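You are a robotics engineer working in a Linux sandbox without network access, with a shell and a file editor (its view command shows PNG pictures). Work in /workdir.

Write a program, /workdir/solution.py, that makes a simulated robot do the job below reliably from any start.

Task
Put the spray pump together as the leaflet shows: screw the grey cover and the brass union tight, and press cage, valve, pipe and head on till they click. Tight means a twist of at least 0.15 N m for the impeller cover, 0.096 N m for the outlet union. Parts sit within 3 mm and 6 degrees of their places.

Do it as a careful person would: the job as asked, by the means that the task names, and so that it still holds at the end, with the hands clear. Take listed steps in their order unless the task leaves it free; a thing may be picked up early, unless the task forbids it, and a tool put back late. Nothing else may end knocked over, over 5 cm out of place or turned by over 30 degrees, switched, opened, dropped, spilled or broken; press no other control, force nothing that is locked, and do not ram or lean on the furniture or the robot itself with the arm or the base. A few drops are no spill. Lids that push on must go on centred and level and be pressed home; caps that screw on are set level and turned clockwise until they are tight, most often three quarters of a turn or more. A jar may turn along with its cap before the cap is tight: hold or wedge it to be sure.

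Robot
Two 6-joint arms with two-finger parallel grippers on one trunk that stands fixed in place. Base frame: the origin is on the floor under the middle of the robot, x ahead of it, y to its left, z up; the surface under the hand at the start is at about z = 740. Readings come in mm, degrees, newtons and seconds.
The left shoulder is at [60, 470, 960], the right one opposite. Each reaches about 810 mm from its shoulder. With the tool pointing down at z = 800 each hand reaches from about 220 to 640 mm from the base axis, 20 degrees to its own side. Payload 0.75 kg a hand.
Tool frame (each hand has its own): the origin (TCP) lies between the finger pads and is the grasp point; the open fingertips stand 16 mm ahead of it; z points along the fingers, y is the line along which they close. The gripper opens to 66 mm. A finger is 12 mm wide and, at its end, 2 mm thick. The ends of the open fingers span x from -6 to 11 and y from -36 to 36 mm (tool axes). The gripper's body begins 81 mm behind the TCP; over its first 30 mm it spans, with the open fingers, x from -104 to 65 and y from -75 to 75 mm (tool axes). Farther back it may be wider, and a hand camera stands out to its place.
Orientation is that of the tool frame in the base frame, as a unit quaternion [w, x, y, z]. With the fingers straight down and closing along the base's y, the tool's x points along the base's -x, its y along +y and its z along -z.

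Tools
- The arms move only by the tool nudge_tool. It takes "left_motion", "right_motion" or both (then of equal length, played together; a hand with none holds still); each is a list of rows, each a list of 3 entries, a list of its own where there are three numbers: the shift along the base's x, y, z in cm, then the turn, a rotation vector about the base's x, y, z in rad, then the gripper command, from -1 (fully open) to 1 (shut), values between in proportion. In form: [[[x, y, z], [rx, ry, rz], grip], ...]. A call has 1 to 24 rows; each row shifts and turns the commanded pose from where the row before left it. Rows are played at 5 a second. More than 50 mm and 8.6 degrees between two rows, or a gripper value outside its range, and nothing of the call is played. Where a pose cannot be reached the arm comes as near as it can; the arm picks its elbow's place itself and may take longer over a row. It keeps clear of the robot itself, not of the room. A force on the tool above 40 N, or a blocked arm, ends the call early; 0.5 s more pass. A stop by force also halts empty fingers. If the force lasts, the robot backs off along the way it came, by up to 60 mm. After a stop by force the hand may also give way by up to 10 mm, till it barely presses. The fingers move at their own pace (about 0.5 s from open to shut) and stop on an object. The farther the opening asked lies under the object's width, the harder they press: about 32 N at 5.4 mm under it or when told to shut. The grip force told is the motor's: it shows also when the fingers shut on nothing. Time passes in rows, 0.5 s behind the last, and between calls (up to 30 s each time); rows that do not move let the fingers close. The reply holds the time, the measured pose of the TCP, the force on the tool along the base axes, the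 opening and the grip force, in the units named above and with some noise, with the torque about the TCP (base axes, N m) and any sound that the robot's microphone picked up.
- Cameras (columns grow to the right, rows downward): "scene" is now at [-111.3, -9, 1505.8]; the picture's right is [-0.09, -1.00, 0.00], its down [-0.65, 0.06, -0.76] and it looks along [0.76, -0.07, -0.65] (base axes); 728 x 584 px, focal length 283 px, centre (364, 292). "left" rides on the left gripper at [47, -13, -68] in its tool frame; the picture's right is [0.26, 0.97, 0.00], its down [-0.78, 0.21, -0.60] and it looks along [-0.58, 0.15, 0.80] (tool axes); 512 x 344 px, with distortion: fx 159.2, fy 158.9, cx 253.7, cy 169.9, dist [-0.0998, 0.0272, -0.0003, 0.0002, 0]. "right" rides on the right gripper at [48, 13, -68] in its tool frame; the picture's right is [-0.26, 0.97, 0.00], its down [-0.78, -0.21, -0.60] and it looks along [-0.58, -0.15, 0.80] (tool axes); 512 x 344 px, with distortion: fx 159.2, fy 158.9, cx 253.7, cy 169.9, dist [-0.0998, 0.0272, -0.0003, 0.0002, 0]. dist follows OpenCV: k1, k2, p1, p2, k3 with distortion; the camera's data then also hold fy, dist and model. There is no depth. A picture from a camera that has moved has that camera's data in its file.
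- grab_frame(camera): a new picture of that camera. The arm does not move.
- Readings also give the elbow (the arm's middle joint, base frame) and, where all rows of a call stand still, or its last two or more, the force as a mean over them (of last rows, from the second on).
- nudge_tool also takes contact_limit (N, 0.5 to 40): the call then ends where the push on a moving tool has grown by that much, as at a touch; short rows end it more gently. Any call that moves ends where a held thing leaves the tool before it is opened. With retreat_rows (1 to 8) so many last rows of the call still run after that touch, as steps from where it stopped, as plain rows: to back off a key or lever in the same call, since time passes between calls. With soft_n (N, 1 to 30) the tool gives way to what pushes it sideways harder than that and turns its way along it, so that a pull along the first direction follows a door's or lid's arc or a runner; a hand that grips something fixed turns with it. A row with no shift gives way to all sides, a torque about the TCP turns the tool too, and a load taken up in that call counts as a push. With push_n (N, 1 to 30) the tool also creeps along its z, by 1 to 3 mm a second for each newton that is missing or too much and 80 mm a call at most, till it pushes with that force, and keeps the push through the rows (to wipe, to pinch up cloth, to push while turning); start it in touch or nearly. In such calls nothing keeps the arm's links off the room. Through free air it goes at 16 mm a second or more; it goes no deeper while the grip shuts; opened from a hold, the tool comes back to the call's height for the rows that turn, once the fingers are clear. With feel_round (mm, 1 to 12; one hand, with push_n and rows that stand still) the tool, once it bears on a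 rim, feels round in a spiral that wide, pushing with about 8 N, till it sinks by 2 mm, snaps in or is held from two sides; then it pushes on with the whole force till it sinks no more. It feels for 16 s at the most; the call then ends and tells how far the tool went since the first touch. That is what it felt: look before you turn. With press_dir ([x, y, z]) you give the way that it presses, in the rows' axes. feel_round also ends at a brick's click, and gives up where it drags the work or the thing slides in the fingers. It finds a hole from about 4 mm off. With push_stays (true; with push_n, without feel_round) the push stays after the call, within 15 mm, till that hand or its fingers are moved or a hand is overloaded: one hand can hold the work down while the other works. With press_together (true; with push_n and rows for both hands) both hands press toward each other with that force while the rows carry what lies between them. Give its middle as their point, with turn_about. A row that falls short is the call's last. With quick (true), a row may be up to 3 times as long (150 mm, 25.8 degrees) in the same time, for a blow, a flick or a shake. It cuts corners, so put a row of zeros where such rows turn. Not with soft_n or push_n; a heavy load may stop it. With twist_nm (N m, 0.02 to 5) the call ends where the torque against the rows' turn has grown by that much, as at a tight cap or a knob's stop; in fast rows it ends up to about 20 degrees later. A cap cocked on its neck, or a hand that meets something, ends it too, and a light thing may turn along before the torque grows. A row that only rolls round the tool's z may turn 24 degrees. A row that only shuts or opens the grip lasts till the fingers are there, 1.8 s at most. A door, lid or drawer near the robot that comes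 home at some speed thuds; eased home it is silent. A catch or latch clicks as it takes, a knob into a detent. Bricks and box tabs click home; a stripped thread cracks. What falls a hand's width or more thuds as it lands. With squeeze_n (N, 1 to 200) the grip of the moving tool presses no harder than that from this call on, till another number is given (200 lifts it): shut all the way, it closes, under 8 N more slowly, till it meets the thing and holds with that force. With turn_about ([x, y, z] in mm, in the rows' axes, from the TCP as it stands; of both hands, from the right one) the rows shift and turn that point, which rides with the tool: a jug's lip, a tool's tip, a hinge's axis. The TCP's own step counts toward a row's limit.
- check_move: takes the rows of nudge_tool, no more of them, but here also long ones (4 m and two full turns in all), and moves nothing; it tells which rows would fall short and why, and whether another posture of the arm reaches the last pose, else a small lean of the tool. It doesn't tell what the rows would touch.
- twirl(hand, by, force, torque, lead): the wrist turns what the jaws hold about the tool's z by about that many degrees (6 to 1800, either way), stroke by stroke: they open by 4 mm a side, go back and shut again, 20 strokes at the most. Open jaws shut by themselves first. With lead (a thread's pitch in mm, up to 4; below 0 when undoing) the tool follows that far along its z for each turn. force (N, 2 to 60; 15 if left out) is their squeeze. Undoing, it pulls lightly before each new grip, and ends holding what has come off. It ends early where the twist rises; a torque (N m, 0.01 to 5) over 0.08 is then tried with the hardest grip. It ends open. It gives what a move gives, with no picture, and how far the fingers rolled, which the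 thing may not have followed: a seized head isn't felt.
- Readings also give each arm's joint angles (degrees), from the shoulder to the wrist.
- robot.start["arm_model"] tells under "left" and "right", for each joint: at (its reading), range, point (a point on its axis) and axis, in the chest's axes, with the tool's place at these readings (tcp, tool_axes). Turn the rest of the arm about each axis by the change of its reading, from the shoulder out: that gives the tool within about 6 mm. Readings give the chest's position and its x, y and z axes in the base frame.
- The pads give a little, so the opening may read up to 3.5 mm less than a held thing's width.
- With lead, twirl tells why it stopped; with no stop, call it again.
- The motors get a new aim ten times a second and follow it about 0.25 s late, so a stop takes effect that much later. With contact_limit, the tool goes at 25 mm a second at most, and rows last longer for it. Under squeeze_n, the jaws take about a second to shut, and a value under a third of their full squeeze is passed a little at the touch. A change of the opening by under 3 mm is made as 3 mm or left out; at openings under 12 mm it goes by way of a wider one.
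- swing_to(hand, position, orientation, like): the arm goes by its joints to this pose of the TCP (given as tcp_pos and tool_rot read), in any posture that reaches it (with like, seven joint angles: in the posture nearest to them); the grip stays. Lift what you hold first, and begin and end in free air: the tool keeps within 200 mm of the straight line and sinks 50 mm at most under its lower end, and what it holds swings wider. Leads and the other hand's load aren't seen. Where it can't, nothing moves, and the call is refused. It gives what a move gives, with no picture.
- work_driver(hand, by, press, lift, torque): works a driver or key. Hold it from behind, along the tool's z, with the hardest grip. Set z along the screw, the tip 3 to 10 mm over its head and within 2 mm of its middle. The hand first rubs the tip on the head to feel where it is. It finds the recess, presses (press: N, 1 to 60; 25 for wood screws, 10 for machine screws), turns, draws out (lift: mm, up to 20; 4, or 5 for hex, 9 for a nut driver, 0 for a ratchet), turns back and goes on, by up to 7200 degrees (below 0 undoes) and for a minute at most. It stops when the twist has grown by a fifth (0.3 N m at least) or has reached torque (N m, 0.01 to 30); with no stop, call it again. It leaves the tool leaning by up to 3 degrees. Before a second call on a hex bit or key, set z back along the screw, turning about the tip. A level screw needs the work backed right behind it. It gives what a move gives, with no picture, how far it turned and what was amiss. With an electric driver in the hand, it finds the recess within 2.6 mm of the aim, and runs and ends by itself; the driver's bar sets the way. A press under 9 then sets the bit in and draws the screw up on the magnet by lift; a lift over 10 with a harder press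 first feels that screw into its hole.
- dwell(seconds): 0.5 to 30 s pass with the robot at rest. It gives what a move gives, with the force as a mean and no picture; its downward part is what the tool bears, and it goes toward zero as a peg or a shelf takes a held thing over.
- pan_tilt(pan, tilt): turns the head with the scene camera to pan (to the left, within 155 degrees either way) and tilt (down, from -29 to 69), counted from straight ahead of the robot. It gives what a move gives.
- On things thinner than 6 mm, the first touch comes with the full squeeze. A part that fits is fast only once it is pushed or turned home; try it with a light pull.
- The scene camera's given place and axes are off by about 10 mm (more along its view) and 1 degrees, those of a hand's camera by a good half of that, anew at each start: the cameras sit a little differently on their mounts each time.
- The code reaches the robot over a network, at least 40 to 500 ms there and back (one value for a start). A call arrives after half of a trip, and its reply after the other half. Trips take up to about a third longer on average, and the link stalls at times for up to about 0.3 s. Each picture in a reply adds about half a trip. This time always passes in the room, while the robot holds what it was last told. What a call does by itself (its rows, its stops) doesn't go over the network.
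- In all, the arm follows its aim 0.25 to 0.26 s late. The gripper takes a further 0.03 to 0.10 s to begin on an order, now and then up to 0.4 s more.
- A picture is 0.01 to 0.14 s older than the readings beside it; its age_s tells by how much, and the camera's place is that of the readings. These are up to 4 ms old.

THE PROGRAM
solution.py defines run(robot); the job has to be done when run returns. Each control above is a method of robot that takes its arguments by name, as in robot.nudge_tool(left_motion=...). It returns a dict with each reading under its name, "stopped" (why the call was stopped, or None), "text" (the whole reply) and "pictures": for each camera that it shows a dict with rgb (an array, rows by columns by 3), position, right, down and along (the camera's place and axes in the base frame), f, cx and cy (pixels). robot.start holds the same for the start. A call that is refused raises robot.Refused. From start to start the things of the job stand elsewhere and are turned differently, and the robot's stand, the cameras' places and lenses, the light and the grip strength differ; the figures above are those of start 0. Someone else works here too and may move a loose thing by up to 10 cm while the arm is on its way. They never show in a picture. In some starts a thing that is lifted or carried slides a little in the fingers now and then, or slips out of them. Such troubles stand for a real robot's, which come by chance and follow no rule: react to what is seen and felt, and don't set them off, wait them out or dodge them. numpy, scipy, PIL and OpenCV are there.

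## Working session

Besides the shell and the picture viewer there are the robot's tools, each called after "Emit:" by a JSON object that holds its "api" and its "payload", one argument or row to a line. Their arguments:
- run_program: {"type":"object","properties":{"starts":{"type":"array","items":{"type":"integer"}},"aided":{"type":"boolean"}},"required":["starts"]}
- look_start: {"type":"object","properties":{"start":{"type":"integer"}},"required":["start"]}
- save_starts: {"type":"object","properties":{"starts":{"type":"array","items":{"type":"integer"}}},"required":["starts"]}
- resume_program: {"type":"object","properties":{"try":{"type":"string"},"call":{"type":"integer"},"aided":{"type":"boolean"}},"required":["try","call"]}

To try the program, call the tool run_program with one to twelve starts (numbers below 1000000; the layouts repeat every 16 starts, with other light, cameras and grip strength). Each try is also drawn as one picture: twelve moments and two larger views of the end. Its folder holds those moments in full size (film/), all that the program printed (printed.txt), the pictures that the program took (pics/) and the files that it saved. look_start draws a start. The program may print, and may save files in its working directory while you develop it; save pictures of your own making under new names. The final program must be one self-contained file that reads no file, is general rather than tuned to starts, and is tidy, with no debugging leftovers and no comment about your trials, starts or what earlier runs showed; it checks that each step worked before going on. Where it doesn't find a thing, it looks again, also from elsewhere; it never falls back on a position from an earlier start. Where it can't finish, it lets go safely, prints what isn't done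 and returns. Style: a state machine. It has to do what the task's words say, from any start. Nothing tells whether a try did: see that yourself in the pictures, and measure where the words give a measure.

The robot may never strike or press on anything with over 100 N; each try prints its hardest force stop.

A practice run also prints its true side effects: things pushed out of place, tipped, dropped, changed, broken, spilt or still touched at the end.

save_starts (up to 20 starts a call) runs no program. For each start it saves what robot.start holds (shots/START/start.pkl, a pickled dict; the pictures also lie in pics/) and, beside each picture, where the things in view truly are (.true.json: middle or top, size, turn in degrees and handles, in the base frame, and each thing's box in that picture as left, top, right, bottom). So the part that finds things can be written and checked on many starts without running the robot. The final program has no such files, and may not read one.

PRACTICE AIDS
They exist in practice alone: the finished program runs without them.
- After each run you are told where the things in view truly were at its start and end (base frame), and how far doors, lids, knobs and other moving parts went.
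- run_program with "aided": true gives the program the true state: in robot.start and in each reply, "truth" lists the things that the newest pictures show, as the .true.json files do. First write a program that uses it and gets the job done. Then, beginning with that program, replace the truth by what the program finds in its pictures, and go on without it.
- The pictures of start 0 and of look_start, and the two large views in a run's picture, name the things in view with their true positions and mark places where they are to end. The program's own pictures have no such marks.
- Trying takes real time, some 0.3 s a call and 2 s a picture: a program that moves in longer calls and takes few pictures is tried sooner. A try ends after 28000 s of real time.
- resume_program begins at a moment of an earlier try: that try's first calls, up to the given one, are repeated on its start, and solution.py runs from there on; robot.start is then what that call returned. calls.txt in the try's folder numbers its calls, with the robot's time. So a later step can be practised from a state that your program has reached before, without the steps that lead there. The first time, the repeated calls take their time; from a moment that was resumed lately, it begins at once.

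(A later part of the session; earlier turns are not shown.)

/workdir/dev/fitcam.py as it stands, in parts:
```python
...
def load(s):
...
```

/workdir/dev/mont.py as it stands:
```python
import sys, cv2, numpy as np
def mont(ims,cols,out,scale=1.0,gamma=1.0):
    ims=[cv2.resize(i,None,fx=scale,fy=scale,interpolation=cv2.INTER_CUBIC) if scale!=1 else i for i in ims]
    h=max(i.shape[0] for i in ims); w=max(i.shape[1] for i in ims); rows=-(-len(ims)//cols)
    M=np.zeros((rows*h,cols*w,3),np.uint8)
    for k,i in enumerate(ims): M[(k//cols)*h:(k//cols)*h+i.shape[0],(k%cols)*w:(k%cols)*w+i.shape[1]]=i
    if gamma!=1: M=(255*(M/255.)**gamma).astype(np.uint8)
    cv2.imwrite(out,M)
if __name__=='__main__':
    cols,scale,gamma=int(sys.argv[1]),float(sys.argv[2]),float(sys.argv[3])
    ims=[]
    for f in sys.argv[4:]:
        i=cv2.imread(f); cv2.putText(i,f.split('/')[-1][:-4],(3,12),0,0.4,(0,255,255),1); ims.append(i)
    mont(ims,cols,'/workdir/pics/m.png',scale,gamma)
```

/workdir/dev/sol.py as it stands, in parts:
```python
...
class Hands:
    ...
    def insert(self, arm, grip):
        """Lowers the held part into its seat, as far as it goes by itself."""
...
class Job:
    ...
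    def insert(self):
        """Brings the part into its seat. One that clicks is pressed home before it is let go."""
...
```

```bash
cd /workdir && sed -n 400,460p src/g_skills.py; cat src/e_world.py
```

```text
                    arm.roll(np.clip(limit - turned - arm.q[5] + start, -100, 0), 8)
                elif arm.roll(100, 5, twist_nm=0.16) or arm.read("moment")[2] > 0.22:
                    twist = self.tighten(arm, part, thread.twist)
                    break
            stroke = arm.q[5] - start
            turned += stroke
            arm.press(0, part.middle)
            arm.open_to(opening)
            height = np.clip(part.local[2, 3] - stroke / thread.turn * (seat.stop - seat.home), seat.home, seat.stop)
            part.local = shifted(part.local, (height - part.local[2, 3]) * UP)
            self.world.loosen(part, [0.3, 0.3, 1], 1)
            self.world.loosen(self.body, [2, 2, 0], 2.5)
            if twist >= thread.twist or abs(turned) > abs(limit) - 20:
                break
        self.withdraw(arm)
        return turned, twist

    def tighten(self, arm, part, wanted):
        """Turns on slowly while the body is pressed to the table, and returns the twist that was reached."""
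        self.bear_down(arm, 20, part.middle)
        twists = [0.0]
        while min(twists[-2:]) < wanted and max(twists) < wanted + 0.08 and len(twists) < 14 and arm.q_read[5] < 168:
            arm.roll(0.7 + (twists[-1] < wanted) * (2 * (wanted - twists[-1]) + 0.2 * len(twists)), 2)
            twists.append(arm.read("moment")[2])
        return max(twists)


# ------------------------------------------------------------------ what is where

def adjoint(T):
    """Takes a twist from the frame T to the frame that T is given in."""
    R = T[:3, :3]
    return np.block([[R, np.cross(T[:3, 3], R.T).T], [np.zeros((3, 3)), R]])


def doubt(shift, turn, axes=np.eye(3), about=(0, 0, 0)):
    """The covariance of a twist, from spreads in mm and degrees along and about axes through a point."""
    to_own = adjoint(pose(axes, about))
    return to_own @ np.diag(np.r_[np.broadcast_to(shift, 3), np.radians(np.broadcast_to(turn, 3))] ** 2) @ to_own.T


class Part:
    """A part of the pump. Its place is kept relative to its holder: an arm, the pump's body or the room (None)."""

    def __init__(self, name, slot):
        self.name, self.slot, self.solids = name, slot, SHAPES[name]
        self.height = max(solid.high for solid in self.solids)
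        self.rims = np.concatenate([solid.rims.reshape(-1, 3) for solid in self.solids])
        self.tint, self.shade, self.rests = LOOKS[name]
        self.holder, self.local = None, None
        self.found, self.guesses, self.dead_ends = False, [], []
        self.fastened = self.done = False

    @property
    def rides(self):
        """Whether the part has become one with the body."""
        return self.done and self.holder is not None

    @property
    def pose(self):
        return self.local if self.holder is None else self.holder.pose @ self.local

    @property
    def axis(self):
        return self.pose[:3, 2]

    def point(self, height, x=0.0):
        return apply(self.pose, [x, 0, height])

    @property
    def middle(self):
        return self.point(self.height / 2)

    @property
    def tilt(self):
        return angle_between(self.axis, UP)

    def distance(self, points, T):
        """How far points lie from the part when it is at pose T."""
        own = apply(inverse(T), points)
        return min(solid.distance(own).min() for solid in self.solids)

    def doubt(self, shift, turn, T):
        """The spread of the part at pose T along the room's axes and about its middle. The body stays level."""
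        if self.name == "body":
            turn = np.minimum(turn, [0.5, 0.5, 180])
        return doubt(shift, turn, T[:3, :3].T, UP * self.height / 2)


class World:
    """A Kalman filter over the arms' joint errors, the cameras' mounts and the places of the parts."""

    STEADY_ERROR = np.array([0.7, 0.7, 0.7, 1.5, 1.3, 3.0])
    PASSING_ERROR = np.array([0.07, 0.07, 0.09, 0.15, 0.15, 0.15])

    def __init__(self, robot):
        self.robot, readings = robot, dict(robot.start)
        self.arms = [Arm(robot, side, readings) for side in ("left", "right")]
        slots = (slice(k, k + 6) for k in itertools.count(0, 6))
        self.slots = {arm: (next(slots), next(slots), next(slots)) for arm in self.arms}
        self.parts = {name: Part(name, next(slots)) for name in SHAPES}
        self.body, self.size = self.parts["body"], next(slots).start
        self.cov = np.zeros((self.size, self.size))
        self.passing = {arm: np.zeros(6) for arm in self.arms}
        self.last_look = {arm: arm.q for arm in self.arms}
        for steady, passing, mount in self.slots.values():
            self.cov[steady, steady] = np.diag(self.STEADY_ERROR ** 2)
            self.cov[passing, passing] = np.diag(self.PASSING_ERROR ** 2)
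            self.cov[mount, mount] = doubt([4, 4, 10], 0.45)

    def known(self):
        """The parts that have a place, be it only the one where they were last."""
        return [part for part in self.parts.values() if part.local is not None]

    def missing(self):
        return [part for part in self.parts.values() if not part.found]

    def held(self, arm):
        return next((part for part in self.known() if part.holder is arm), None)

    # the filter

    def sensitivity(self, thing):
        """How the twist of a tool or a part, in its own frame, follows the filter's state."""
        J = np.zeros((6, self.size))
        if isinstance(thing, Arm):
            steady, passing, _ = self.slots[thing]
            per_degree = thing.jacobian(thing.q) * np.repeat([1000, 1], 3)[:, None] * math.radians(1)
            J[:, steady] = J[:, passing] = adjoint(pose(thing.pose[:3, :3].T)) @ per_degree
        elif thing is not None:
            J = adjoint(inverse(thing.local)) @ self.sensitivity(thing.holder)
            J[:, thing.slot] += np.eye(6)
        return J

    def as_seen(self, arm, thing):
        """A tool's or a part's pose in the camera's frame, and how its twist there follows the filter's state."""
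        camera = adjoint(inverse(arm.mount)) @ self.sensitivity(arm)
        camera[:, self.slots[arm][2]] += np.eye(6)
        M = inverse(arm.camera) @ thing.pose
        return M, self.sensitivity(thing) - adjoint(inverse(M)) @ camera

    def correct(self, J, information, pull):
        gain = self.cov @ J.T @ np.linalg.inv(np.eye(len(J)) + information @ J @ self.cov @ J.T)
        change = gain @ pull
        self.cov -= gain @ information @ J @ self.cov
        self.cov = (self.cov + self.cov.T) / 2
        for arm, (steady, passing, mount) in self.slots.items():
            arm.offset = arm.offset + change[steady] + change[passing]
            self.passing[arm] += change[passing]
            arm.mount = arm.mount @ from_twist(change[mount])
        for part in self.known():
            part.local = part.local @ from_twist(change[part.slot])

    def assume(self, part, point, direction, value, spread):
        """Takes in that a point of a part (or, for None, its axis) has about this value along a direction of its holder."""
        own = direction @ part.local[:3, :3]
        J = np.zeros((1, self.size))
        J[0, part.slot] = np.r_[0, 0, 0, np.cross(UP, own)] if point is None else np.r_[own, np.cross(point, own)]
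        now = direction @ (part.local[:3, 2] if point is None else apply(part.local, point))
        self.correct(J, np.eye(1) / spread ** 2, np.array([value - now]) / spread ** 2)

    def put(self, part, T, spread, holder=None):
        """Starts a part's estimate afresh."""
        part.holder, part.local = holder, T if holder is None else inverse(holder.pose) @ T
        part.found, part.guesses = True, []
        self.cov[part.slot] = self.cov[:, part.slot] = 0
        self.cov[part.slot, part.slot] = spread

    def loosen(self, part, shift, turn):
        """Allows that a part has moved by about so much along and about the room's axes."""
        self.cov[part.slot, part.slot] += part.doubt(shift, turn, part.pose)

    def hand_over(self, part, holder):
        local = part.pose if holder is None else inverse(holder.pose) @ part.pose
        F = np.eye(self.size)
        F[part.slot] = self.sensitivity(part) - adjoint(inverse(local)) @ self.sensitivity(holder)
        self.cov = F @ self.cov @ F.T
        part.holder, part.local = holder, local

    def forget(self, part):
        if part.holder is not None:
            self.hand_over(part, None)
        part.found, part.guesses = False, []

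    def rest(self, part):
        """Takes in that a loose part rests on the table or a board, and that it stands or lies level if it nearly does."""
        is_body = part is self.body
        if part.tilt < 8:
            for direction in np.eye(3)[:2]:
                self.assume(part, None, direction, 0, math.radians(0.2 if is_body else 2))
        elif abs(part.tilt - 90) < 8 and 90 in part.rests:
            self.assume(part, None, UP, 0, math.radians(4))
        lowest = np.zeros(3) if part.tilt < 8 else part.rims[(part.rims @ part.local[2, :3]).argmin()]
        floor, spread = (TABLE, 0.3) if is_body else (BOSS, 10) if part.name == "seal" else (TABLE + 5, 5)
        if is_body or apply(part.local, lowest)[2] < DECK - 15:
            self.assume(part, lowest, UP, floor, spread)

    # pictures

    def snap(self, arm, blank=True):
        """Takes a picture. The passing part of the joints' errors fades with the way that the arm has come."""
        reply = self.robot.grab_frame(camera=arm.side)
        shot = reply["pictures"][arm.side]
        picture = Picture(shot)
        axes = Rotation.from_matrix(np.c_[shot["right"], shot["down"], shot["along"]]).as_matrix()
        arm.note(pose(axes, shot["position"]) @ inverse(arm.told_mount))
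        arm.listen(reply)
        passing, kept = self.slots[arm][1], 0.9 * math.exp(-norm(arm.q - self.last_look[arm]) / 25)
        self.cov[passing] *= kept
        self.cov[:, passing] *= kept
        self.cov[passing, passing] += np.diag(self.PASSING_ERROR ** 2) * (1 - kept ** 2)
        arm.offset = arm.offset - (1 - kept) * self.passing[arm]
        self.passing[arm] *= kept
        self.last_look[arm] = arm.q
        if blank:
            picture.blank([apply(inverse(arm.mount), hull) for side in (-1, 1) for hull in Finger(side, arm.gap).hulls])
            picture.balance(arm.camera)
        return picture

    def see_fingers(self, arm):
        """Finds how the camera sits on its mount from where the fingers show."""
        picture = self.snap(arm, blank=False)
        M, J = self.as_seen(arm, arm)
        fit = picture.fit([Finger(side, arm.gap) for side in (-1, 1)], M, J @ self.cov @ J.T)
        if fit.agreement > 0.7:
            self.correct(J, 0.3 * fit.information, 0.3 * fit.pull)
        return fit.agreement > 0.7

    def screens(self, arm, part):
        """The parts that may hide the given one, posed in the camera's frame."""
        to_camera = inverse(arm.camera)
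        return [(other.solids, to_camera @ other.pose) for other in self.known() if other.found and other is not part]

    def rating(self, picture, part, fit):
        """How well a fit shows the part: above 0.65 if its edges agree, or half agree and its colour is there."""
        if fit.size < 12 or fit.agreement < 0.33:
            return 0.0
        return fit.agreement + max(0.1, 0.5 * picture.likeness(picture.stain(part.tint), part.solids, fit.pose)[0])

    def see(self, arm, picture, part, doubted=False):
        """Improves the estimates with a part's outline, if the picture shows it where it is believed to be.

        A doubted part is taken to have shifted if it fits clearly better a little way off.
        """
        M, J = self.as_seen(arm, part)
        spread, screens = J @ self.cov @ J.T, self.screens(arm, part)
        fit = picture.fit(part.solids, M, spread, screens)
        if doubted and fit.agreement < 0.8:
            slip = part.doubt([3, 3, 0.3] if part is self.body and part.holder is None else 2.5, 6, part.pose)
            wider = picture.fit(part.solids, M, spread + slip, screens)
            if wider.agreement > max(0.62, fit.agreement + 0.16) and wider.size > max(20, 0.8 * fit.size):
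                self.cov[part.slot, part.slot] += slip
                fit = wider
        good = fit.surprise < 5 and self.rating(picture, part, fit) > 0.65
        if good:
            self.correct(J, fit.information, fit.pull)
        return good

    def adopt(self, arm, picture, part, T, holder=None):
        """Starts a part's estimate from a pose at which a picture shows it."""
        self.put(part, T, part.doubt(20 if holder is None else 3, 6, T), holder)
        M, J = self.as_seen(arm, part)
        fit = picture.fit(part.solids, M, part.doubt(2, 3, T), self.screens(arm, part), np.zeros(6))
        self.correct(J, fit.information, fit.pull)
        if holder is None:
            self.rest(part)

    def refind(self, arm, picture, part, poses, shift, turn):
        """Tries poses for a part that is not quite where it was believed, and keeps the best if it fits."""
        to_camera, screens = inverse(arm.camera), self.screens(arm, part)
        fits = [picture.fit(part.solids, to_camera @ T, part.doubt(shift, turn, T), screens) for T in poses]
        best = max(fits, key=lambda fit: self.rating(picture, part, fit) - 0.02 * fit.surprise)
        good = self.rating(picture, part, best) > 0.8
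        if good:
            self.adopt(arm, picture, part, arm.camera @ best.pose, part.holder)
        return good

    def weigh(self, arm, part, poses):
        """Takes a picture and rates how well it shows a part about each of these poses."""
        picture, to_camera, screens = self.snap(arm), inverse(arm.camera), self.screens(arm, part)
        fits = [picture.fit(part.solids, to_camera @ T, part.doubt(3.5, 7, T), screens) for T in poses]
        self.see(arm, picture, part, doubted=True)
        return np.array([self.rating(picture, part, fit) for fit in fits])

    def rethink(self, part, T):
        self.put(part, T, part.doubt(6, 8, T), part.holder)

    def is_possible(self, part, T):
        """Whether a part may be at a pose: within an arm's reach, which the leaflet's pictures are not, and not ruled out."""
        middle = apply(T, UP * part.height / 2)
        return (min(norm((middle - arm.shoulder)[:2]) for arm in self.arms) < REACH
                and sum(norm(middle - place) < 25 for place in part.dead_ends) < 3)

    def hunt(self, arm, picture, seen):
        """Looks for the missing parts. A guess counts once a second picture bears it out."""
        borne_out, seen = [], list(seen)
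        for part in self.missing():
            for first in part.guesses:
                second = judge(picture, arm.camera, part, first.pose, 5, 4, self.body)
                if min(first.merit, second.merit) > 0.8 and first.merit + second.merit > 2.1:
                    borne_out.append((first.merit + second.merit, part, inverse(arm.camera) @ second.pose))
        for _, part, M in sorted(borne_out, key=lambda entry: -entry[0]):
            T = arm.camera @ M
            core = apply(T, part.rims).mean(0, keepdims=True)
            rivals = [other for other in seen if other is not self.body or part.tint == other.tint]
            if not part.found and all(norm(other.middle - core) > 14 and other.distance(core, other.pose) > 2 for other in rivals):
                self.adopt(arm, picture, part, T)
                seen.append(part)
        for part in self.missing():
            fresh = spot(picture, arm.camera, part, self.body, seen)
            part.guesses = [guess for guess in fresh if guess.merit > 0.8 and self.is_possible(part, guess.pose)][:8] + part.guesses[:4]
```

```bash
cd /workdir && tail -c +6000 runs/065_start111/log.txt | cut -c1-150 | head -70; python3 - <<'E'
import pickle,sys,numpy as np
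sys.path.insert(0,'dev')
from viz import *
np.set_printoptions(precision=1,suppress=True,linewidth=200)
for r in ('065_start111','065_start100','065_start109','065_start101'):
    L=pickle.load(open(f'runs/{r}/log.pkl','rb'))
    print(r,len(L))
    for e in L[:14:1]+L[20:200:40]:
        if r!='065_start111' and e['n']>13 and e['n']<100: continue
        print(e['n'],e['side'],round(e['gap']),e['mount'][:3,3],{k:round(v[1],2) for k,v in e['fits'].items()})
E
```

```text
t[559. -54. 766.]/0/132 true[559. -48. 771.]/0/131
[301]   took gap 0.0 F 0.7 pad[-20.3  -6.2  64.8] axis[ 28.  -0. -49.] body 0.53/75/2.1
[302] TROUBLE fetch it is not in the hand
[302] RECOVER body est[558. -56. 819.]/0/132 true[559. -48. 771.]/0/131
[305] LOCATE body t=934 cpu=276
[310]   adopt body est[540. -44. 771.]/0/134 true[559. -48. 771.]/0/131
[310] ASSESS body est[540. -44. 771.]/0/134 true[559. -48. 771.]/0/131
[310] FETCH body t=948 cpu=277
[310]   hold right slant 20 cost 32 stage 60.5
[312]   adopt body est[559. -47. 771.]/0/129 true[559. -48. 771.]/0/131
[331]   unseen body body 0.37/215/1.5
[334]   unseen body body 0.35/213/1.8
[339]   adopt body est[567. -46. 765.]/1/134 true[563. -50. 771.]/0/130
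[339]   took gap 0.0 F 1.1 pad[-15.    7.3  68.7] axis[-20.  -0. -53.] body 0.48/195/3.6
[340] TROUBLE fetch it is not in the hand
[340] RECOVER body est[566. -48. 813.]/2/134 true[563. -50. 771.]/0/130
[343] LOCATE body t=1004 cpu=283
[350]   adopt body est[583. -40. 772.]/0/131 true[563. -50. 771.]/0/130
[350] ASSESS body est[583. -40. 772.]/0/131 true[563. -50. 771.]/0/130
[350] FETCH body t=1020 cpu=285
[350]   hold right slant -40 cost 48 stage 60.5
[352]   unseen body body 0.10/245/1.4
[354]   unseen body body 0.12/245/0.6
[354] TROUBLE fetch it is no longer where it was
[354] RECOVER body est[583. -40. 772.]/0/131 true[563. -50. 771.]/0/130
[355] LOCATE body t=1032 cpu=288
[363]   adopt body est[583. -41. 772.]/0/132 true[563. -50. 771.]/0/130
[363] ASSESS body est[583. -41. 772.]/0/132 true[563. -50. 771.]/0/130
[363] FETCH body t=1053 cpu=291
[363]   hold right slant 40 cost 49 stage 60.5
[366]   unseen body body 0.34/158/3.2
[368]   unseen body body 0.18/172/1.4
[368] TROUBLE fetch it is no longer where it was
[368] RECOVER body est[583. -41. 772.]/0/132 true[563. -50. 771.]/0/130
[369] LOCATE body t=1069 cpu=294
[376]   adopt body est[582. -42. 772.]/0/130 true[563. -50. 771.]/0/130
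[376] ASSESS body est[582. -42. 772.]/0/130 true[563. -50. 771.]/0/130
[376] ACCEPT body t=1085 cpu=297
[376] CHECK_BASE impeller t=1085 cpu=297
[378]   unseen body body 0.46/273/3.6
[380] LOCATE impeller t=1098 cpu=298
[386]   adopt impeller est[555.  98. 773.]/2/157 true[553. 112. 774.]/0/89
[386] ASSESS impeller est[555.  98. 773.]/2/157 true[553. 112. 774.]/0/89
[386] FETCH impeller t=1115 cpu=300
[386]   hold left slant 30 cost 20 stage 43
[403]   took gap 7.4 F 1.9 pad[ 0.1  0.1 43.2] axis[-28.  -0. -50.] impe 0.61/64/0.6
[405]   held gap 7.4 F -3.1 est[552.  98. 809.]/2/154 true[551. 113. 809.]/1/89 pad[ 0.4  0.6 43.3] axis[-28.   1. -50.] impe 0.63/65/0.5
[405] SET_DOWN impeller t=1145 cpu=303
[408]   held gap 7.4 F 0.7 est[391. 206. 803.]/73/-122 true[388. 216. 805.]/76/25 pad[ 0.  -0.1 43.1] axis[-28.  -1. -50.] impe 0.63/64/0.8
[416] LOCATE impeller t=1168 cpu=304
[420]   adopt impeller est[386. 214. 754.]/69/-127 true[384. 225. 754.]/75/39
[420] ASSESS impeller est[386. 214. 754.]/69/-127 true[384. 225. 754.]/75/39
[420] FETCH impeller t=1176 cpu=305
[420]   hold left slant 70 cost 20 stage 43
[435]   took gap 7.4 F 4.2 pad[ 1.   0.1 42.3] axis[-54.  -1. -19.] impe 0.80/56/0.7
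[437]   held gap 7.4 F -3.4 est[385. 214. 793.]/71/-126 true[382. 225. 793.]/74/37 pad[ 1.2  0.3 42.3] axis[-54.  -0. -19.] impe 0.82/56/0.4
[437] SET_DOWN impeller t=1202 cpu=308
[439]   held gap 7.4 F 0.3 est[391. 210. 802.]/74/-120 true[389. 221. 801.]/78/47 pad[ 1.5  0.3 42.2] axis[-54.  -0. -19.] impe 0.83/56/0.3
[447]   touch F [-2.   2.6  7. ] short by [0.9 0.2 1.3]
[449] LOCATE impeller t=1222 cpu=309
[453]   adopt impeller est[391. 212. 754.]/70/-123 true[389. 223. 754.]/75/43
[453] ASSESS impeller est[391. 212. 754.]/70/-123 true[389. 223. 754.]/75/43
[453] FETCH impeller t=1229 cpu=310
[453]   hold left slant 70 cost 20 stage 43
[469]   took gap 7.4 F 1.4 pad[-0.3  0.  42.1] axis[-54.  -1. -19.] impe 0.84/56/1.0
[471]   held gap 7.4 F -4.1 est[391. 212. 793.]/71/-121 true[389. 223. 793.]/75/43 pad[ 0.2  0.2 42.1] axis[-54.  -0. -19.] impe 0.87/56/0.5
[471] SET_DOWN impeller t=1256 cpu=312
[473]   held gap 7.4 F -2.2 est[391. 208. 801.]/74/-120 true[389. 219. 801.]/77/48 pad[ 0.5  0.2 42.1] axis[-54.  -0. -20.] impe 0.82/56/0.3
[481]   touch F [-2.2  1.6  8.1] short by [ 1.  -0.3  1.2]
[483] LOCATE impeller t=1277 cpu=314
065_start111 348
4 left 66 [ 47.5 -12.7 -67.8] {}
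6 left 42 [ 44.6 -11.8 -68.2] {}
10 right 66 [ 47.5  12.7 -67.8] {}
12 right 42 [ 36.6  11.9 -64.3] {}
14 right 66 [ 36.7  11.9 -64.4] {}
16 right 66 [ 36.7  11.9 -64.4] {}
18 right 66 [ 36.7  11.9 -64.4] {'valve': 0.0, 'head': 0.0}
20 right 66 [ 36.7  11.9 -64.4] {'pipe': np.float64(0.39), 'valve': np.float64(0.22), 'head': np.float64(0.22)}
23 left 66 [ 44.6 -11.6 -68.3] {'pipe': 0.0}
25 left 66 [ 44.6 -11.6 -68.5] {'white ring': np.float64(0.79)}
27 left 66 [ 44.5 -11.5 -68.6] {'seal': np.float64(0.88), 'impeller': np.float64(0.84), 'blue ring': np.float64(0.9), 'white ring': np.float64(0.85)}
29 left 66 [ 44.5 -11.4 -68.8] {'cage': np.float64(0.98), 'seal': np.float64(0.8)}
31 left 66 [ 44.5 -11.4 -68.6] {'white ring': 0.0, 'impeller': np.float64(0.56), 'seal': 0.0, 'pipe': np.float64(0.38), 'blue ring': np.float64(0.66), 'cover': 0.0}
33 left 66 [ 44.6 -11.3 -68.8] {'white ring': np.float64(0.7), 'pipe': np.float64(0.23), 'impeller': np.float64(0.63), 'valve': np.float64(0.28), 'seal': np.float64(0.75), 'head': np.float64(0.15)}
50 right 66 [ 36.8  12.2 -63.8] {'valve': np.float64(0.21), 'head': np.float64(0.2), 'pipe': np.float64(0.45), 'white ring': np.float64(0.09), 'impeller': np.float64(0.3)}
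145 left 66 [ 44.6 -11.3 -68.5] {'impeller': np.float64(0.08), 'white ring': 0.0, 'seal': 0.0, 'blue ring': np.float64(0.7), 'cover': 0.0, 'cage': 0.0, 'valve': np.float64(0.2)}
241 right 66 [ 36.8  12.5 -63.5] {'pipe': np.float64(0.28), 'union': np.float64(0.25), 'valve': 0.0, 'head': 0.0, 'impeller': np.float64(0.33)}
373 right 66 [ 37.   12.5 -64.5] {'impeller': np.float64(0.28), 'white ring': 0.0, 'valve': np.float64(0.34), 'pipe': np.float64(0.71), 'union': np.float64(0.18), 'head': np.float64(0.43), 'blue ring': np.float64(0.21)}
524 left 25 [ 44.7 -11.3 -69.2] {'impeller': np.float64(0.78), 'cover': 0.0, 'white ring': np.float64(0.21), 'seal': 0.0, 'cage': 0.0, 'blue ring': 0.0}
065_start100 232
4 left 66 [ 47.5 -12.7 -67.8] {}
6 left 42 [ 44.9  -8.7 -63.6] {}
10 right 66 [ 47.5  12.7 -67.8] {}
12 right 42 [ 45.3  12.7 -59.1] {}
235 left 17 [ 44.8  -8.4 -63.7] {'cover': np.float64(0.75), 'cage': np.float64(0.92), 'blue ring': 0.0}
437 left 66 [ 44.9  -8.4 -63.9] {'body': np.float64(0.71), 'blue ring': np.float64(0.84), 'cover': np.float64(0.59), 'seal': np.float64(1.0), 'impeller': 0.0}
599 right 66 [ 45.7  12.7 -60.3] {'union': np.float64(0.97)}
809 right 66 [ 45.7  12.8 -60.4] {'body': np.float64(0.79), 'union': np.float64(0.71), 'valve': 0.0, 'cage': np.float64(0.83), 'white ring': 0.0, 'blue ring': 0.0, 'cover': np.float64(0.65), 'seal': np.float64(0.52), 'pipe': np.float64(0.02), 'impeller': 0.0, 'head': 0.0}
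065_start109 261
4 left 66 [ 47.5 -12.7 -67.8] {}
6 left 42 [ 53.5 -18.2 -70. ] {}
10 right 66 [ 47.5  12.7 -67.8] {}
12 right 42 [ 50.5  11.6 -68.8] {}
251 left 17 [ 53.8 -18.3 -71.1] {'cover': np.float64(0.64), 'cage': np.float64(0.83), 'seal': 0.0, 'impeller': 0.0, 'body': 0.0}
475 left 38 [ 53.8 -18.3 -70.9] {'blue ring': np.float64(0.75), 'body': np.float64(0.76), 'cover': np.float64(0.78), 'seal': np.float64(0.43), 'impeller': 0.0, 'cage': 0.0}
652 left 48 [ 53.8 -18.4 -70.8] {'cage': np.float64(0.8), 'body': np.float64(0.75), 'cover': np.float64(0.82), 'white ring': np.float64(0.33), 'blue ring': np.float64(0.75), 'seal': np.float64(0.89), 'impeller': 0.0}
837 right 34 [ 50.8  11.9 -69.6] {'body': np.float64(0.81), 'union': np.float64(0.74), 'white ring': 0.0, 'cage': np.float64(0.8), 'cover': np.float64(0.59), 'blue ring': 0.0, 'seal': np.float64(0.68), 'impeller': 0.0}
065_start101 713
4 left 66 [ 47.5 -12.7 -67.8] {}
6 left 42 [ 52.4 -12.9 -75.1] {}
10 right 66 [ 47.5  12.7 -67.8] {}
12 right 42 [ 51.3  18.3 -79.8] {}
243 left 17 [ 52.7 -12.6 -76.2] {'cover': np.float64(0.69), 'cage': 0.0, 'blue ring': 0.0, 'white ring': np.float64(0.86), 'seal': 0.0, 'impeller': 0.0}
416 left 39 [ 52.8 -12.4 -76.2] {'white ring': np.float64(0.61), 'body': np.float64(0.62), 'cover': np.float64(0.75), 'blue ring': np.float64(0.82), 'seal': 0.0, 'impeller': 0.0}
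608 right 24 [ 53.7  19.4 -90.1] {'union': np.float64(0.69), 'body': np.float64(0.82), 'white ring': 0.0, 'cage': np.float64(0.71), 'cover': np.float64(0.37), 'blue ring': 0.0, 'seal': np.float64(0.75), 'impeller': 0.0, 'pipe': 0.0, 'valve': 0.0}
892 right 34 [ 54.   19.3 -90.8] {'body': np.float64(0.33), 'union': np.float64(0.51), 'white ring': 0.0, 'cage': np.float64(0.07), 'cover': np.float64(0.16), 'blue ring': 0.0, 'seal': np.float64(0.25), 'impeller': 0.0, 'pipe': 0.0}
```

```bash
cd /workdir && cat src/d_sight.py src/e_x_find.py
```

```text
# ------------------------------------------------------------------ pictures

# Colours as log(red / green) and log(blue / green), taken against those of the table's wood.
TINTS = {"grey": (-0.17, 0.27), "red": (0.7, 0.05), "blue": (-0.8, 0.95), "teal": (-0.85, 0.28), "yellow": (0.05, -1.05)}
SCATTER = np.random.default_rng(0).normal(size=(2400, 6))


def sample(image, pixels):
    flat = np.clip(pixels, -9, 2000).reshape(-1, pixels.shape[-2], 2).astype(np.float32)
    return cv2.remap(image, flat, None, cv2.INTER_LINEAR).reshape(*pixels.shape[:-1], *image.shape[2:])


def grown(mask, by):
    return cv2.dilate(mask, cv2.getStructuringElement(cv2.MORPH_ELLIPSE, (2 * by + 1, 2 * by + 1)))


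def window(image, corner, shape):
    """A part of an image, with zeros where it reaches beyond the image."""
    move = np.array([[1, 0, -corner[0]], [0, 1, -corner[1]]], float)
    return cv2.warpAffine(image, move, (int(shape[1]), int(shape[0])), flags=cv2.INTER_NEAREST)


class Picture:
    """A hand camera's picture, with the means to lay shapes over it. Shapes are posed in the camera's frame."""

    def __init__(self, shot):
        self.focal = np.array([shot["f"], shot.get("fy", shot["f"])])
        self.centre = np.array([shot["cx"], shot["cy"]]) - 0.5
        self.lens = np.array(shot.get("dist", np.zeros(5)))
        self.rgb = cv2.GaussianBlur(shot["rgb"].astype(np.float32), (0, 0), 0.7)
        logs = np.log(self.rgb + 18)
        self.tones = np.dstack([np.sqrt(self.rgb.mean(2) + 18) / 5.5, 1.5 * (logs[..., 0] - logs[..., 1]),
                                1.5 * (logs[..., 2] - logs[..., 1])])
        soft = cv2.GaussianBlur(self.tones, (0, 0), 1.0)
        self.slopes = cv2.Sobel(soft, -1, 1, 0) / 4, cv2.Sobel(soft, -1, 0, 1) / 4
        self.free = np.pad(np.ones(np.array(self.rgb.shape[:2]) - 4, np.float32), 2)
        self.table, self.colour, self.light, self.stains = None, None, None, {}

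    def pixels(self, points):
        depth = np.maximum(points[..., 2], 1e-3)
        x, y = np.clip(points[..., 0] / depth, -3, 3), np.clip(points[..., 1] / depth, -3, 3)
        k1, k2, p1, p2, _ = self.lens
        r = x * x + y * y
        gain = 1 + k1 * r + k2 * r * r
        return np.stack([x * gain + 2 * p1 * x * y + p2 * (r + 2 * x * x),
                         y * gain + p1 * (r + 2 * y * y) + 2 * p2 * x * y], -1) * self.focal + self.centre

    def rays(self, pixels):
        K = np.array([[self.focal[0], 0, self.centre[0]], [0, self.focal[1], self.centre[1]], [0, 0, 1]])
        flat = cv2.undistortPoints(np.array(pixels, float).reshape(-1, 1, 2), K, self.lens)[:, 0]
        return unit(np.c_[flat, np.ones(len(flat))])

    def blank(self, hulls):
        """Leaves out the parts of the picture that convex hulls cover."""
        covered = np.zeros(self.free.shape, np.uint8)
        for hull in hulls:
            flat = np.clip(hull[:, :2] / np.maximum(hull[:, 2:], 2), -30, 30).astype(np.float32)
            corners = cv2.convexHull(flat)[:, 0]
            rim = np.concatenate([np.linspace(a, b, 40) for a, b in zip(corners, np.roll(corners, -1, 0))])
            cv2.fillPoly(covered, [np.round(self.pixels(np.c_[rim, np.ones(len(rim))])).astype(np.int32)], 1)
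        self.free[grown(covered, 2) > 0] = 0

    def balance(self, camera):
        """Marks where the picture shows the work area, and takes its colours against the wood there."""
        height, width = self.free.shape
        grid = np.stack(np.meshgrid(np.arange(1.5, width, 4), np.arange(1.5, height, 4)), -1)
        rays = (self.rays(grid) @ camera[:3, :3].T).reshape(*grid.shape[:2], 3)
        spots = camera[:2, 3] + rays[..., :2] * (BOARD - camera[2, 3]) / np.minimum(rays[..., 2:], -1e-3)
        inside = ((spots > WORK_AREA[0]) & (spots < WORK_AREA[1])).all(-1).astype(np.uint8)
        self.table = cv2.resize(inside, (width, height), interpolation=cv2.INTER_NEAREST) * self.free > 0
        logs = np.log(cv2.GaussianBlur(self.rgb, (0, 0), 0.7) + 3)
        self.colour, self.light = logs[..., [0, 2]] - logs[..., [1]], logs.mean(2)
        colours = self.colour[self.table if self.table.sum() > 2000 else self.free > 0][::7]
        woody = (np.abs(colours - [0.25, -0.4]) < [0.15, 0.25]).all(1)
        self.colour -= np.median(colours[woody] if woody.sum() > 100 else colours, 0)
        woody = ((np.abs(self.colour - [0.06, -0.12]) < [0.14, 0.22]).all(2) * self.free)[..., None]
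        self.colour -= cv2.blur(self.colour * woody, (41, 41)) / (cv2.blur(woody, (41, 41))[..., None] + 0.1)

    def stain(self, tint):
        """How much each pixel has of a tint, from 0 to 1."""
        if tint not in self.stains:
            own = np.array(TINTS[tint], np.float32)
            share = self.colour @ own / (own @ own)
            astray = np.linalg.norm(self.colour - np.clip(share, 0, 1 + norm(own))[..., None] * own, axis=2) / norm(own)
            self.stains[tint] = np.clip((share - 0.2) / 0.4, 0, 1) * np.clip((0.6 - astray) / 0.25, 0, 1)
        return self.stains[tint]

    def silhouette(self, solids, M, margin=6):
        """The mask of solids at pose M in a window round them, and that window's upper left pixel."""
        rims = [np.clip(self.pixels(apply(M, solid.rims)), -300, 800) for solid in solids]
        every = np.concatenate([rim.reshape(-1, 2) for rim in rims])
        corner = np.floor(every.min(0)).astype(int) - margin
        mask = np.zeros((np.ceil(every.max(0)).astype(int) + margin + 1 - corner)[::-1], np.uint8)
        for solid, rim in zip(solids, rims):
            rim = np.round((rim - corner) * 4).astype(np.int32)
            for k in range(len(rim) - 1):
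                cv2.fillConvexPoly(mask, cv2.convexHull(rim[k:k + 2].reshape(-1, 2)), 1, shift=2)
            if solid.outline[0, 0] > 0:
                low, high = (cv2.fillConvexPoly(np.zeros_like(mask), cv2.convexHull(end), 1, shift=2) for end in rim[[0, -1]])
                mask[(low & high) > 0] = 0
        return mask, corner

    def slide(self, stain, solids, M, box):
        """Slides a silhouette about a box of pixels: how well it covers the stain at best, and the shift for that."""
        mask, corner = self.silhouette(solids, M)
        band = grown(mask, 5) - grown(mask, 1)
        size = np.array(mask.shape[::-1])
        reach = np.abs(box - size) // 2 + 5
        pattern = (mask / max(mask.sum(), 1) - band / max(band.sum(), 1)).astype(np.float32)
        scores = cv2.matchTemplate(window(stain, corner - reach, (size + 2 * reach)[::-1]), pattern, cv2.TM_CCORR)
        _, best, _, where = cv2.minMaxLoc(scores)
        return best, where - reach

    def likeness(self, stain, solids, M):
        """How much of the stain a silhouette holds, how much lies round it, and how much lighter it is than that."""
        mask, corner = self.silhouette(solids, M)
        stain, free, light = (window(image, corner, mask.shape) for image in (stain, self.free, self.light))
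        inside = (mask > 0) & (free > 0)
        band = (grown(mask, 6) > grown(mask, 2)) & (free > 0)
        if inside.sum() < 10 or band.sum() < 10:
            return 0.0, 0.0, 0.0
        return stain[inside].mean(), stain[band].mean(), np.median(light[inside]) - np.median(light[band])

    def outline(self, solids, M, others=()):
        """The visible edge points of solids at pose M: places, pixels, normals, their gain for a twist, weights."""
        eye = inverse(M)[:3, 3]
        points, tangents, outward, weights = (np.concatenate(c) for c in zip(*[s.edges(eye) for s in solids if s.sharp]))
        seen = apply(M, points)
        keep = np.nonzero((weights > 0) & (seen[:, 2] > 12) & (sample(self.free, self.pixels(seen)) > 0.99))[0]
        for screens, N in [(solids, M), *others]:
            back = inverse(N)
            for screen in screens:
                if len(keep) and isinstance(screen, Solid):
                    keep = keep[~screen.hides(apply(back, seen[keep]), back[:3, 3])]
        pixels = self.pixels(seen[keep])
        gain = np.stack([(self.pixels(seen[keep] + 0.01 * axis) - pixels) / 0.01 for axis in M[:3, :3].T], -1)
        normals = unit(np.einsum("nij,nj->ni", gain, tangents[keep])[:, ::-1] * [1, -1])
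        normals *= np.where(np.einsum("ni,nij,nj->n", normals, gain, outward[keep]) < 0, -1, 1)[:, None]
        gain = np.einsum("ni,nij->nj", normals, gain)
        return points[keep], pixels, normals, np.c_[gain, np.cross(points[keep], gain)], weights[keep]

    def profile(self, pixels, normals, reach):
        """Steps along the normals, how much the picture changes at each, and how clear an edge peaks there (0 to 1)."""
        steps = np.arange(-reach - 1, reach + 1.01, 0.5)
        across, along = normals[:, None], normals[:, None, ::-1] * [-1, 1]
        probes = pixels[:, None] + across * steps[:, None]
        change = sum(sample(self.tones, probes + 0.6 * across + k * along) - sample(self.tones, probes - 0.6 * across + k * along)
                     for k in (-1, 0, 1)) / 3
        strength = np.linalg.norm(change, axis=2) * (sample(self.free, probes) > 0.99)
        before, at, after = strength[:, :-2], strength[:, 1:-1], strength[:, 2:]
        peaks = (at > before) & (at >= after) & (before > 0) & (after > 0)
        return steps, strength, np.pad(peaks * np.clip((at - 0.025) / 0.08, 0, 1), ((0, 0), (1, 1)))

    def match(self, pixels, normals, reach):
        """How far along each normal the picture's nearest clear edge lies, and how clear it is."""
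        steps, strength, clear = self.profile(pixels, normals, reach)
        merit = (clear > 0) * np.minimum(strength, 0.35) ** 0.7 * np.exp(-0.5 * (steps / (0.6 * reach)) ** 2)
        rows, best = np.arange(len(pixels)), merit[:, 1:-1].argmax(1) + 1
        a, b, c = (strength[rows, best + k] for k in (-1, 0, 1))
        return np.where(clear[rows, best] > 0, steps[best] + 0.25 * (a - c) / np.minimum(a - 2 * b + c, -1e-6), 0), clear[rows, best]

    def search(self, solids, M, spread, others=()):
        """The twist within the spread whose shift lays the outline best on the picture's edges."""
        points, _, normals, gain, weights = self.outline(solids, M, others)
        if len(points) < 8:
            return np.zeros(6)
        variances, axes = np.linalg.eigh(spread[:3, :3])
        axes = axes * np.sqrt(np.maximum(variances, 1e-9))
        counts = 3 * np.sqrt(((gain[:, :3] @ axes) ** 2).mean(0)) / 1.1
        counts = np.round(counts / max(1, (np.prod(2 * counts + 1) / 5000) ** (1 / 3))).astype(int)
        grid = np.stack(np.meshgrid(*[np.arange(-n, n + 1) * 3 / max(n, 1) for n in counts]), -1).reshape(-1, 3)
        grid = grid[np.linalg.norm(grid, axis=1) < 3.3]
        some = slice(None, None, max(1, len(points) // 90))
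        pixels = self.pixels(apply(M, points[some] + (grid @ axes.T)[:, None]))
        slope = sum(sample(self.slopes[k], pixels) * normals[some, k:k + 1] for k in (0, 1))
        edgy = np.where(sample(self.free, pixels) > 0.99, np.minimum(np.linalg.norm(slope, axis=2), 0.15) / 0.15, 0.25)
        merit = edgy @ weights[some] / weights[some].sum() - 0.01 * (grid ** 2).sum(1)
        return spread[:, :3] @ np.linalg.solve(spread[:3, :3], axes @ grid[merit.argmax()])

    def explore(self, solids, M, spread, others, twist):
        """The best of many twists about a first one, each rated by the edges that lie along the outline's normals."""
        _, pixels, normals, gain, weights = self.outline(solids, M @ from_twist(twist), others)
        if len(pixels) < 8:
            return twist
        some = slice(None, None, max(1, len(pixels) // 70))
        steps, _, clear = self.profile(pixels[some], normals[some], 10)
        gain, weights, prior = gain[some], weights[some] / weights[some].sum(), np.linalg.inv(spread + 1e-9 * np.eye(6))
        cloud = np.linalg.cholesky(np.linalg.inv(prior / 1.4 ** 2 + gain.T @ (gain * weights[:, None]) / 2.0 ** 2)).T
        best = twist[None]
        for width, scatter, kept in ((1.3, 1.0, 30), (0.9, 0.3, 10), (0.7, 0.12, 1)):
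            edgy = (clear[:, None] * np.exp(-0.5 * ((steps[:, None] - steps) / width) ** 2)).max(2)
            tries = np.vstack([best, np.resize(best, SCATTER.shape) + scatter * SCATTER @ cloud])
            at = np.clip(((tries - twist) @ gain.T - steps[0]) * 2 + 0.5, 0, len(steps) - 1).astype(int)
            merit = edgy[np.arange(len(gain)), at] @ weights - 0.012 * ((tries @ prior) * tries).sum(1)
            best = tries[np.argsort(-merit)[:kept]]
        return best[0]

    def fit(self, solids, M, spread, others=(), twist=None):
        """Fits solids that are believed at M, within a spread, to the picture's edges."""
        if twist is None:
            twist = self.explore(solids, M, spread, others, self.search(solids, M, spread, others))
        prior = np.zeros((9, 9))
        prior[:6, :6] = np.linalg.inv(spread + 1e-9 * np.eye(6))
        prior[6:, 6:] = np.diag(1 / np.array([0.3, 0.15, 0.15]) ** 2)
        for reach in (2.5, 2, 2, 2):
            _, pixels, normals, gain, weights = self.outline(solids, M @ from_twist(twist), others)
            if len(pixels) < 8:
                return Fit(M, 0.0, 0.0, 0.0, np.zeros((6, 6)), np.zeros(6))
            offsets, clear = self.match(pixels, normals, reach)
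            J, wanted, x = np.c_[gain, weights == 1, normals], offsets + gain @ twist, np.r_[twist, 0, 0, 0]
            for _ in range(4):
                trust = clear * weights / (1 + ((wanted - J @ x) / (0.3 * reach)) ** 2) ** 2 / 0.7 ** 2
                H, pull = J.T @ (J * trust[:, None]), J.T @ (trust * wanted)
                x = np.linalg.solve(H + prior, pull)
            twist = x[:6]
        blur = H[:6, 6:] @ np.linalg.inv((H + prior)[6:, 6:])
        agreement = (clear * (np.abs(wanted - J @ x) < 0.8)) @ weights / weights.sum()
        return Fit(M @ from_twist(twist), agreement, weights.sum(), math.sqrt(twist @ prior[:6, :6] @ twist),
                   H[:6, :6] - blur @ H[6:, :6], pull[:6] - blur @ pull[6:])


Fit = namedtuple("Fit", "pose agreement size surprise information pull")


# ------------------------------------------------------------------ finding loose parts

Guess = namedtuple("Guess", "merit pose")
DISC = np.array([spot for spot in itertools.product(np.linspace(-1, 1, 27), repeat=2) if norm(spot) < 1])


def attitudes(part):
    """The ways in which a loose part may be turned."""
    if part.name == "body":
        return [rot_z(yaw) for yaw in range(0, 360, 12)]
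    tilts = (0, 20, 45, 90) if "ring" in part.name or part.name == "seal" else (0, 20, 40, 60, 75, 90, 110, 130, 155, 180)
    return [rot_z(heading) @ rot_y(tilt) for tilt in tilts
            for heading in np.linspace(0, 360, max(1, round(18 * math.sin(math.radians(tilt)))), endpoint=False)]


def oddness(part, R):
    """A handicap for a tilt at which the part needs something to lean on, and a smaller one for not being upright."""
    tilt = angle_between(R[:, 2], UP)
    return min(0.25, min(abs(tilt - rest) for rest in part.rests) / 160) + 0.1 * (abs(tilt - part.rests[0]) > 40)


def wrong_end(picture, part, M):
    """From 0 to 1, how much the cage's end that faces the camera belies its pose: only the closed end is plain."""
    for height, sign in ((0, -1), (31, 1)) if part.name == "cage" else ():
        pixels = picture.pixels(apply(M, np.c_[23 * DISC, np.full(len(DISC), height)]))
        free = sample(picture.free, pixels) > 0.99
        if sign * unit(inverse(M)[:3, 3] - height * UP)[2] > 0.3 and free.sum() > 100:
            (x, y), light = DISC[free].T, sample(picture.light, pixels)[free]
            shading = np.c_[np.ones(len(x)), x, y, x * x, x * y, y * y]
            darkest = np.percentile(shading @ np.linalg.lstsq(shading, light, rcond=None)[0] - light, 97)
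            return np.clip(0.5 + sign * (darkest - 0.3) / 0.08, 0, 1)
    return 0.0


def is_over(body, point):
    return body.found and norm((point - body.middle)[:2]) < 70


def judge(picture, camera, part, T, shift, turn, body):
    """Fits a part, guessed at T, to a picture and rates the result by its edges, its colour and how it rests."""
    if part.name != "body" and angle_between(T[:3, 2], UP) < 5:
        turn = 2
    fit = picture.fit(part.solids, inverse(camera) @ T, part.doubt([shift, shift, max(shift, 4)], turn, T))
    if fit.size < 12:
        return Guess(0.0, T)
    inside, around, shade = picture.likeness(picture.stain(part.tint), part.solids, fit.pose)
    T = camera @ fit.pose
    lowest = apply(T, part.rims)[:, 2].min()
    afloat = max(0, TABLE - 3 - lowest, lowest - 3 - (BOSS if part.name == "seal" else BOARD))
    if is_over(body, T[:3, 3]):
        afloat = min(afloat, max(0, abs(lowest - DECK - 3) - 10))
    merit = fit.agreement + inside - around - max(0, abs(shade - part.shade) - 0.45) - oddness(part, T[:3, :3]) - afloat / 25
    return Guess(merit - 0.4 * wrong_end(picture, part, fit.pose), T)


def spot(picture, camera, part, body, taken):
    """Guesses at where a picture shows a loose part, the best first. The taken parts are accounted for already."""
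    stain = picture.stain(part.tint) * picture.free
    eye, to_camera, half, guesses = camera[:3, 3], inverse(camera), UP * part.height / 2, []
    for other in (other for other in taken if other.tint == part.tint):
        mask, corner = picture.silhouette(other.solids, to_camera @ other.pose)
        stain[window(grown(mask, 2), -corner, stain.shape) > 0] = 0
    blobs = cv2.morphologyEx(((stain > 0.5) & picture.table).astype(np.uint8), cv2.MORPH_OPEN, np.ones((2, 2), np.uint8))
    floors = {"body": [TABLE], "seal": [TABLE + 4, BOSS]}.get(part.name, [TABLE + 5])

    def resting(R, floor, pixel):
        ray = camera[:3, :3] @ picture.rays(pixel)[0]
        height = floor - ((part.rims - half) @ R[2]).min()
        return pose(R, eye + ray * (height - eye[2]) / min(ray[2], -0.05) - R @ half)

    for *corner, width, height, area in cv2.connectedComponentsWithStats(grown(blobs, 1))[2][1:]:
        box = np.array([width, height])
        pixel = corner + box / 2
        M = to_camera @ resting(np.eye(3), BOARD, pixel)
        if area < 50 or M[2, 3] < 50 or not 0.2 < area / max(picture.silhouette(part.solids, M)[0].sum(), 1) < 6:
            continue
        rough, chosen = [], []
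        decks = [DECK] * (part.tint != body.tint and is_over(body, resting(np.eye(3), DECK, pixel)[:3, 3]))
        for R, floor in itertools.product(attitudes(part), floors + decks):
            cover, shift = picture.slide(stain, part.solids, to_camera @ resting(R, floor, pixel), box)
            rough.append(Guess(cover - oddness(part, R) / 2, resting(R, floor, pixel + shift)))
        upright = rough[:len(floors)] if part.rests[0] == 0 else []
        for merit, T in upright + sorted(rough, key=lambda guess: -guess.merit):
            if merit > 0.2 and len(chosen) < 8 and all(differ(part, T, U) for U in chosen):
                chosen.append(T)
        guesses += [judge(picture, camera, part, T, 2.5, 9, body) for T in chosen]
    if part.name == "cage" and guesses:
        best = max(guesses, key=lambda guess: guess.merit).pose
        guesses.append(judge(picture, camera, part, best @ pose(rot_y(180), 2 * half), 2.5, 9, body))
    return sorted(guesses, key=lambda guess: -guess.merit)


def differ(part, T, U):
    """Whether two poses of a part are not the same but for a small turn."""
    axis, half = 0 if part.name == "body" else 2, UP * part.height / 2
    return angle_between(T[:3, axis], U[:3, axis]) > 17 or norm(apply(T, half) - apply(U, half)) > 12
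```

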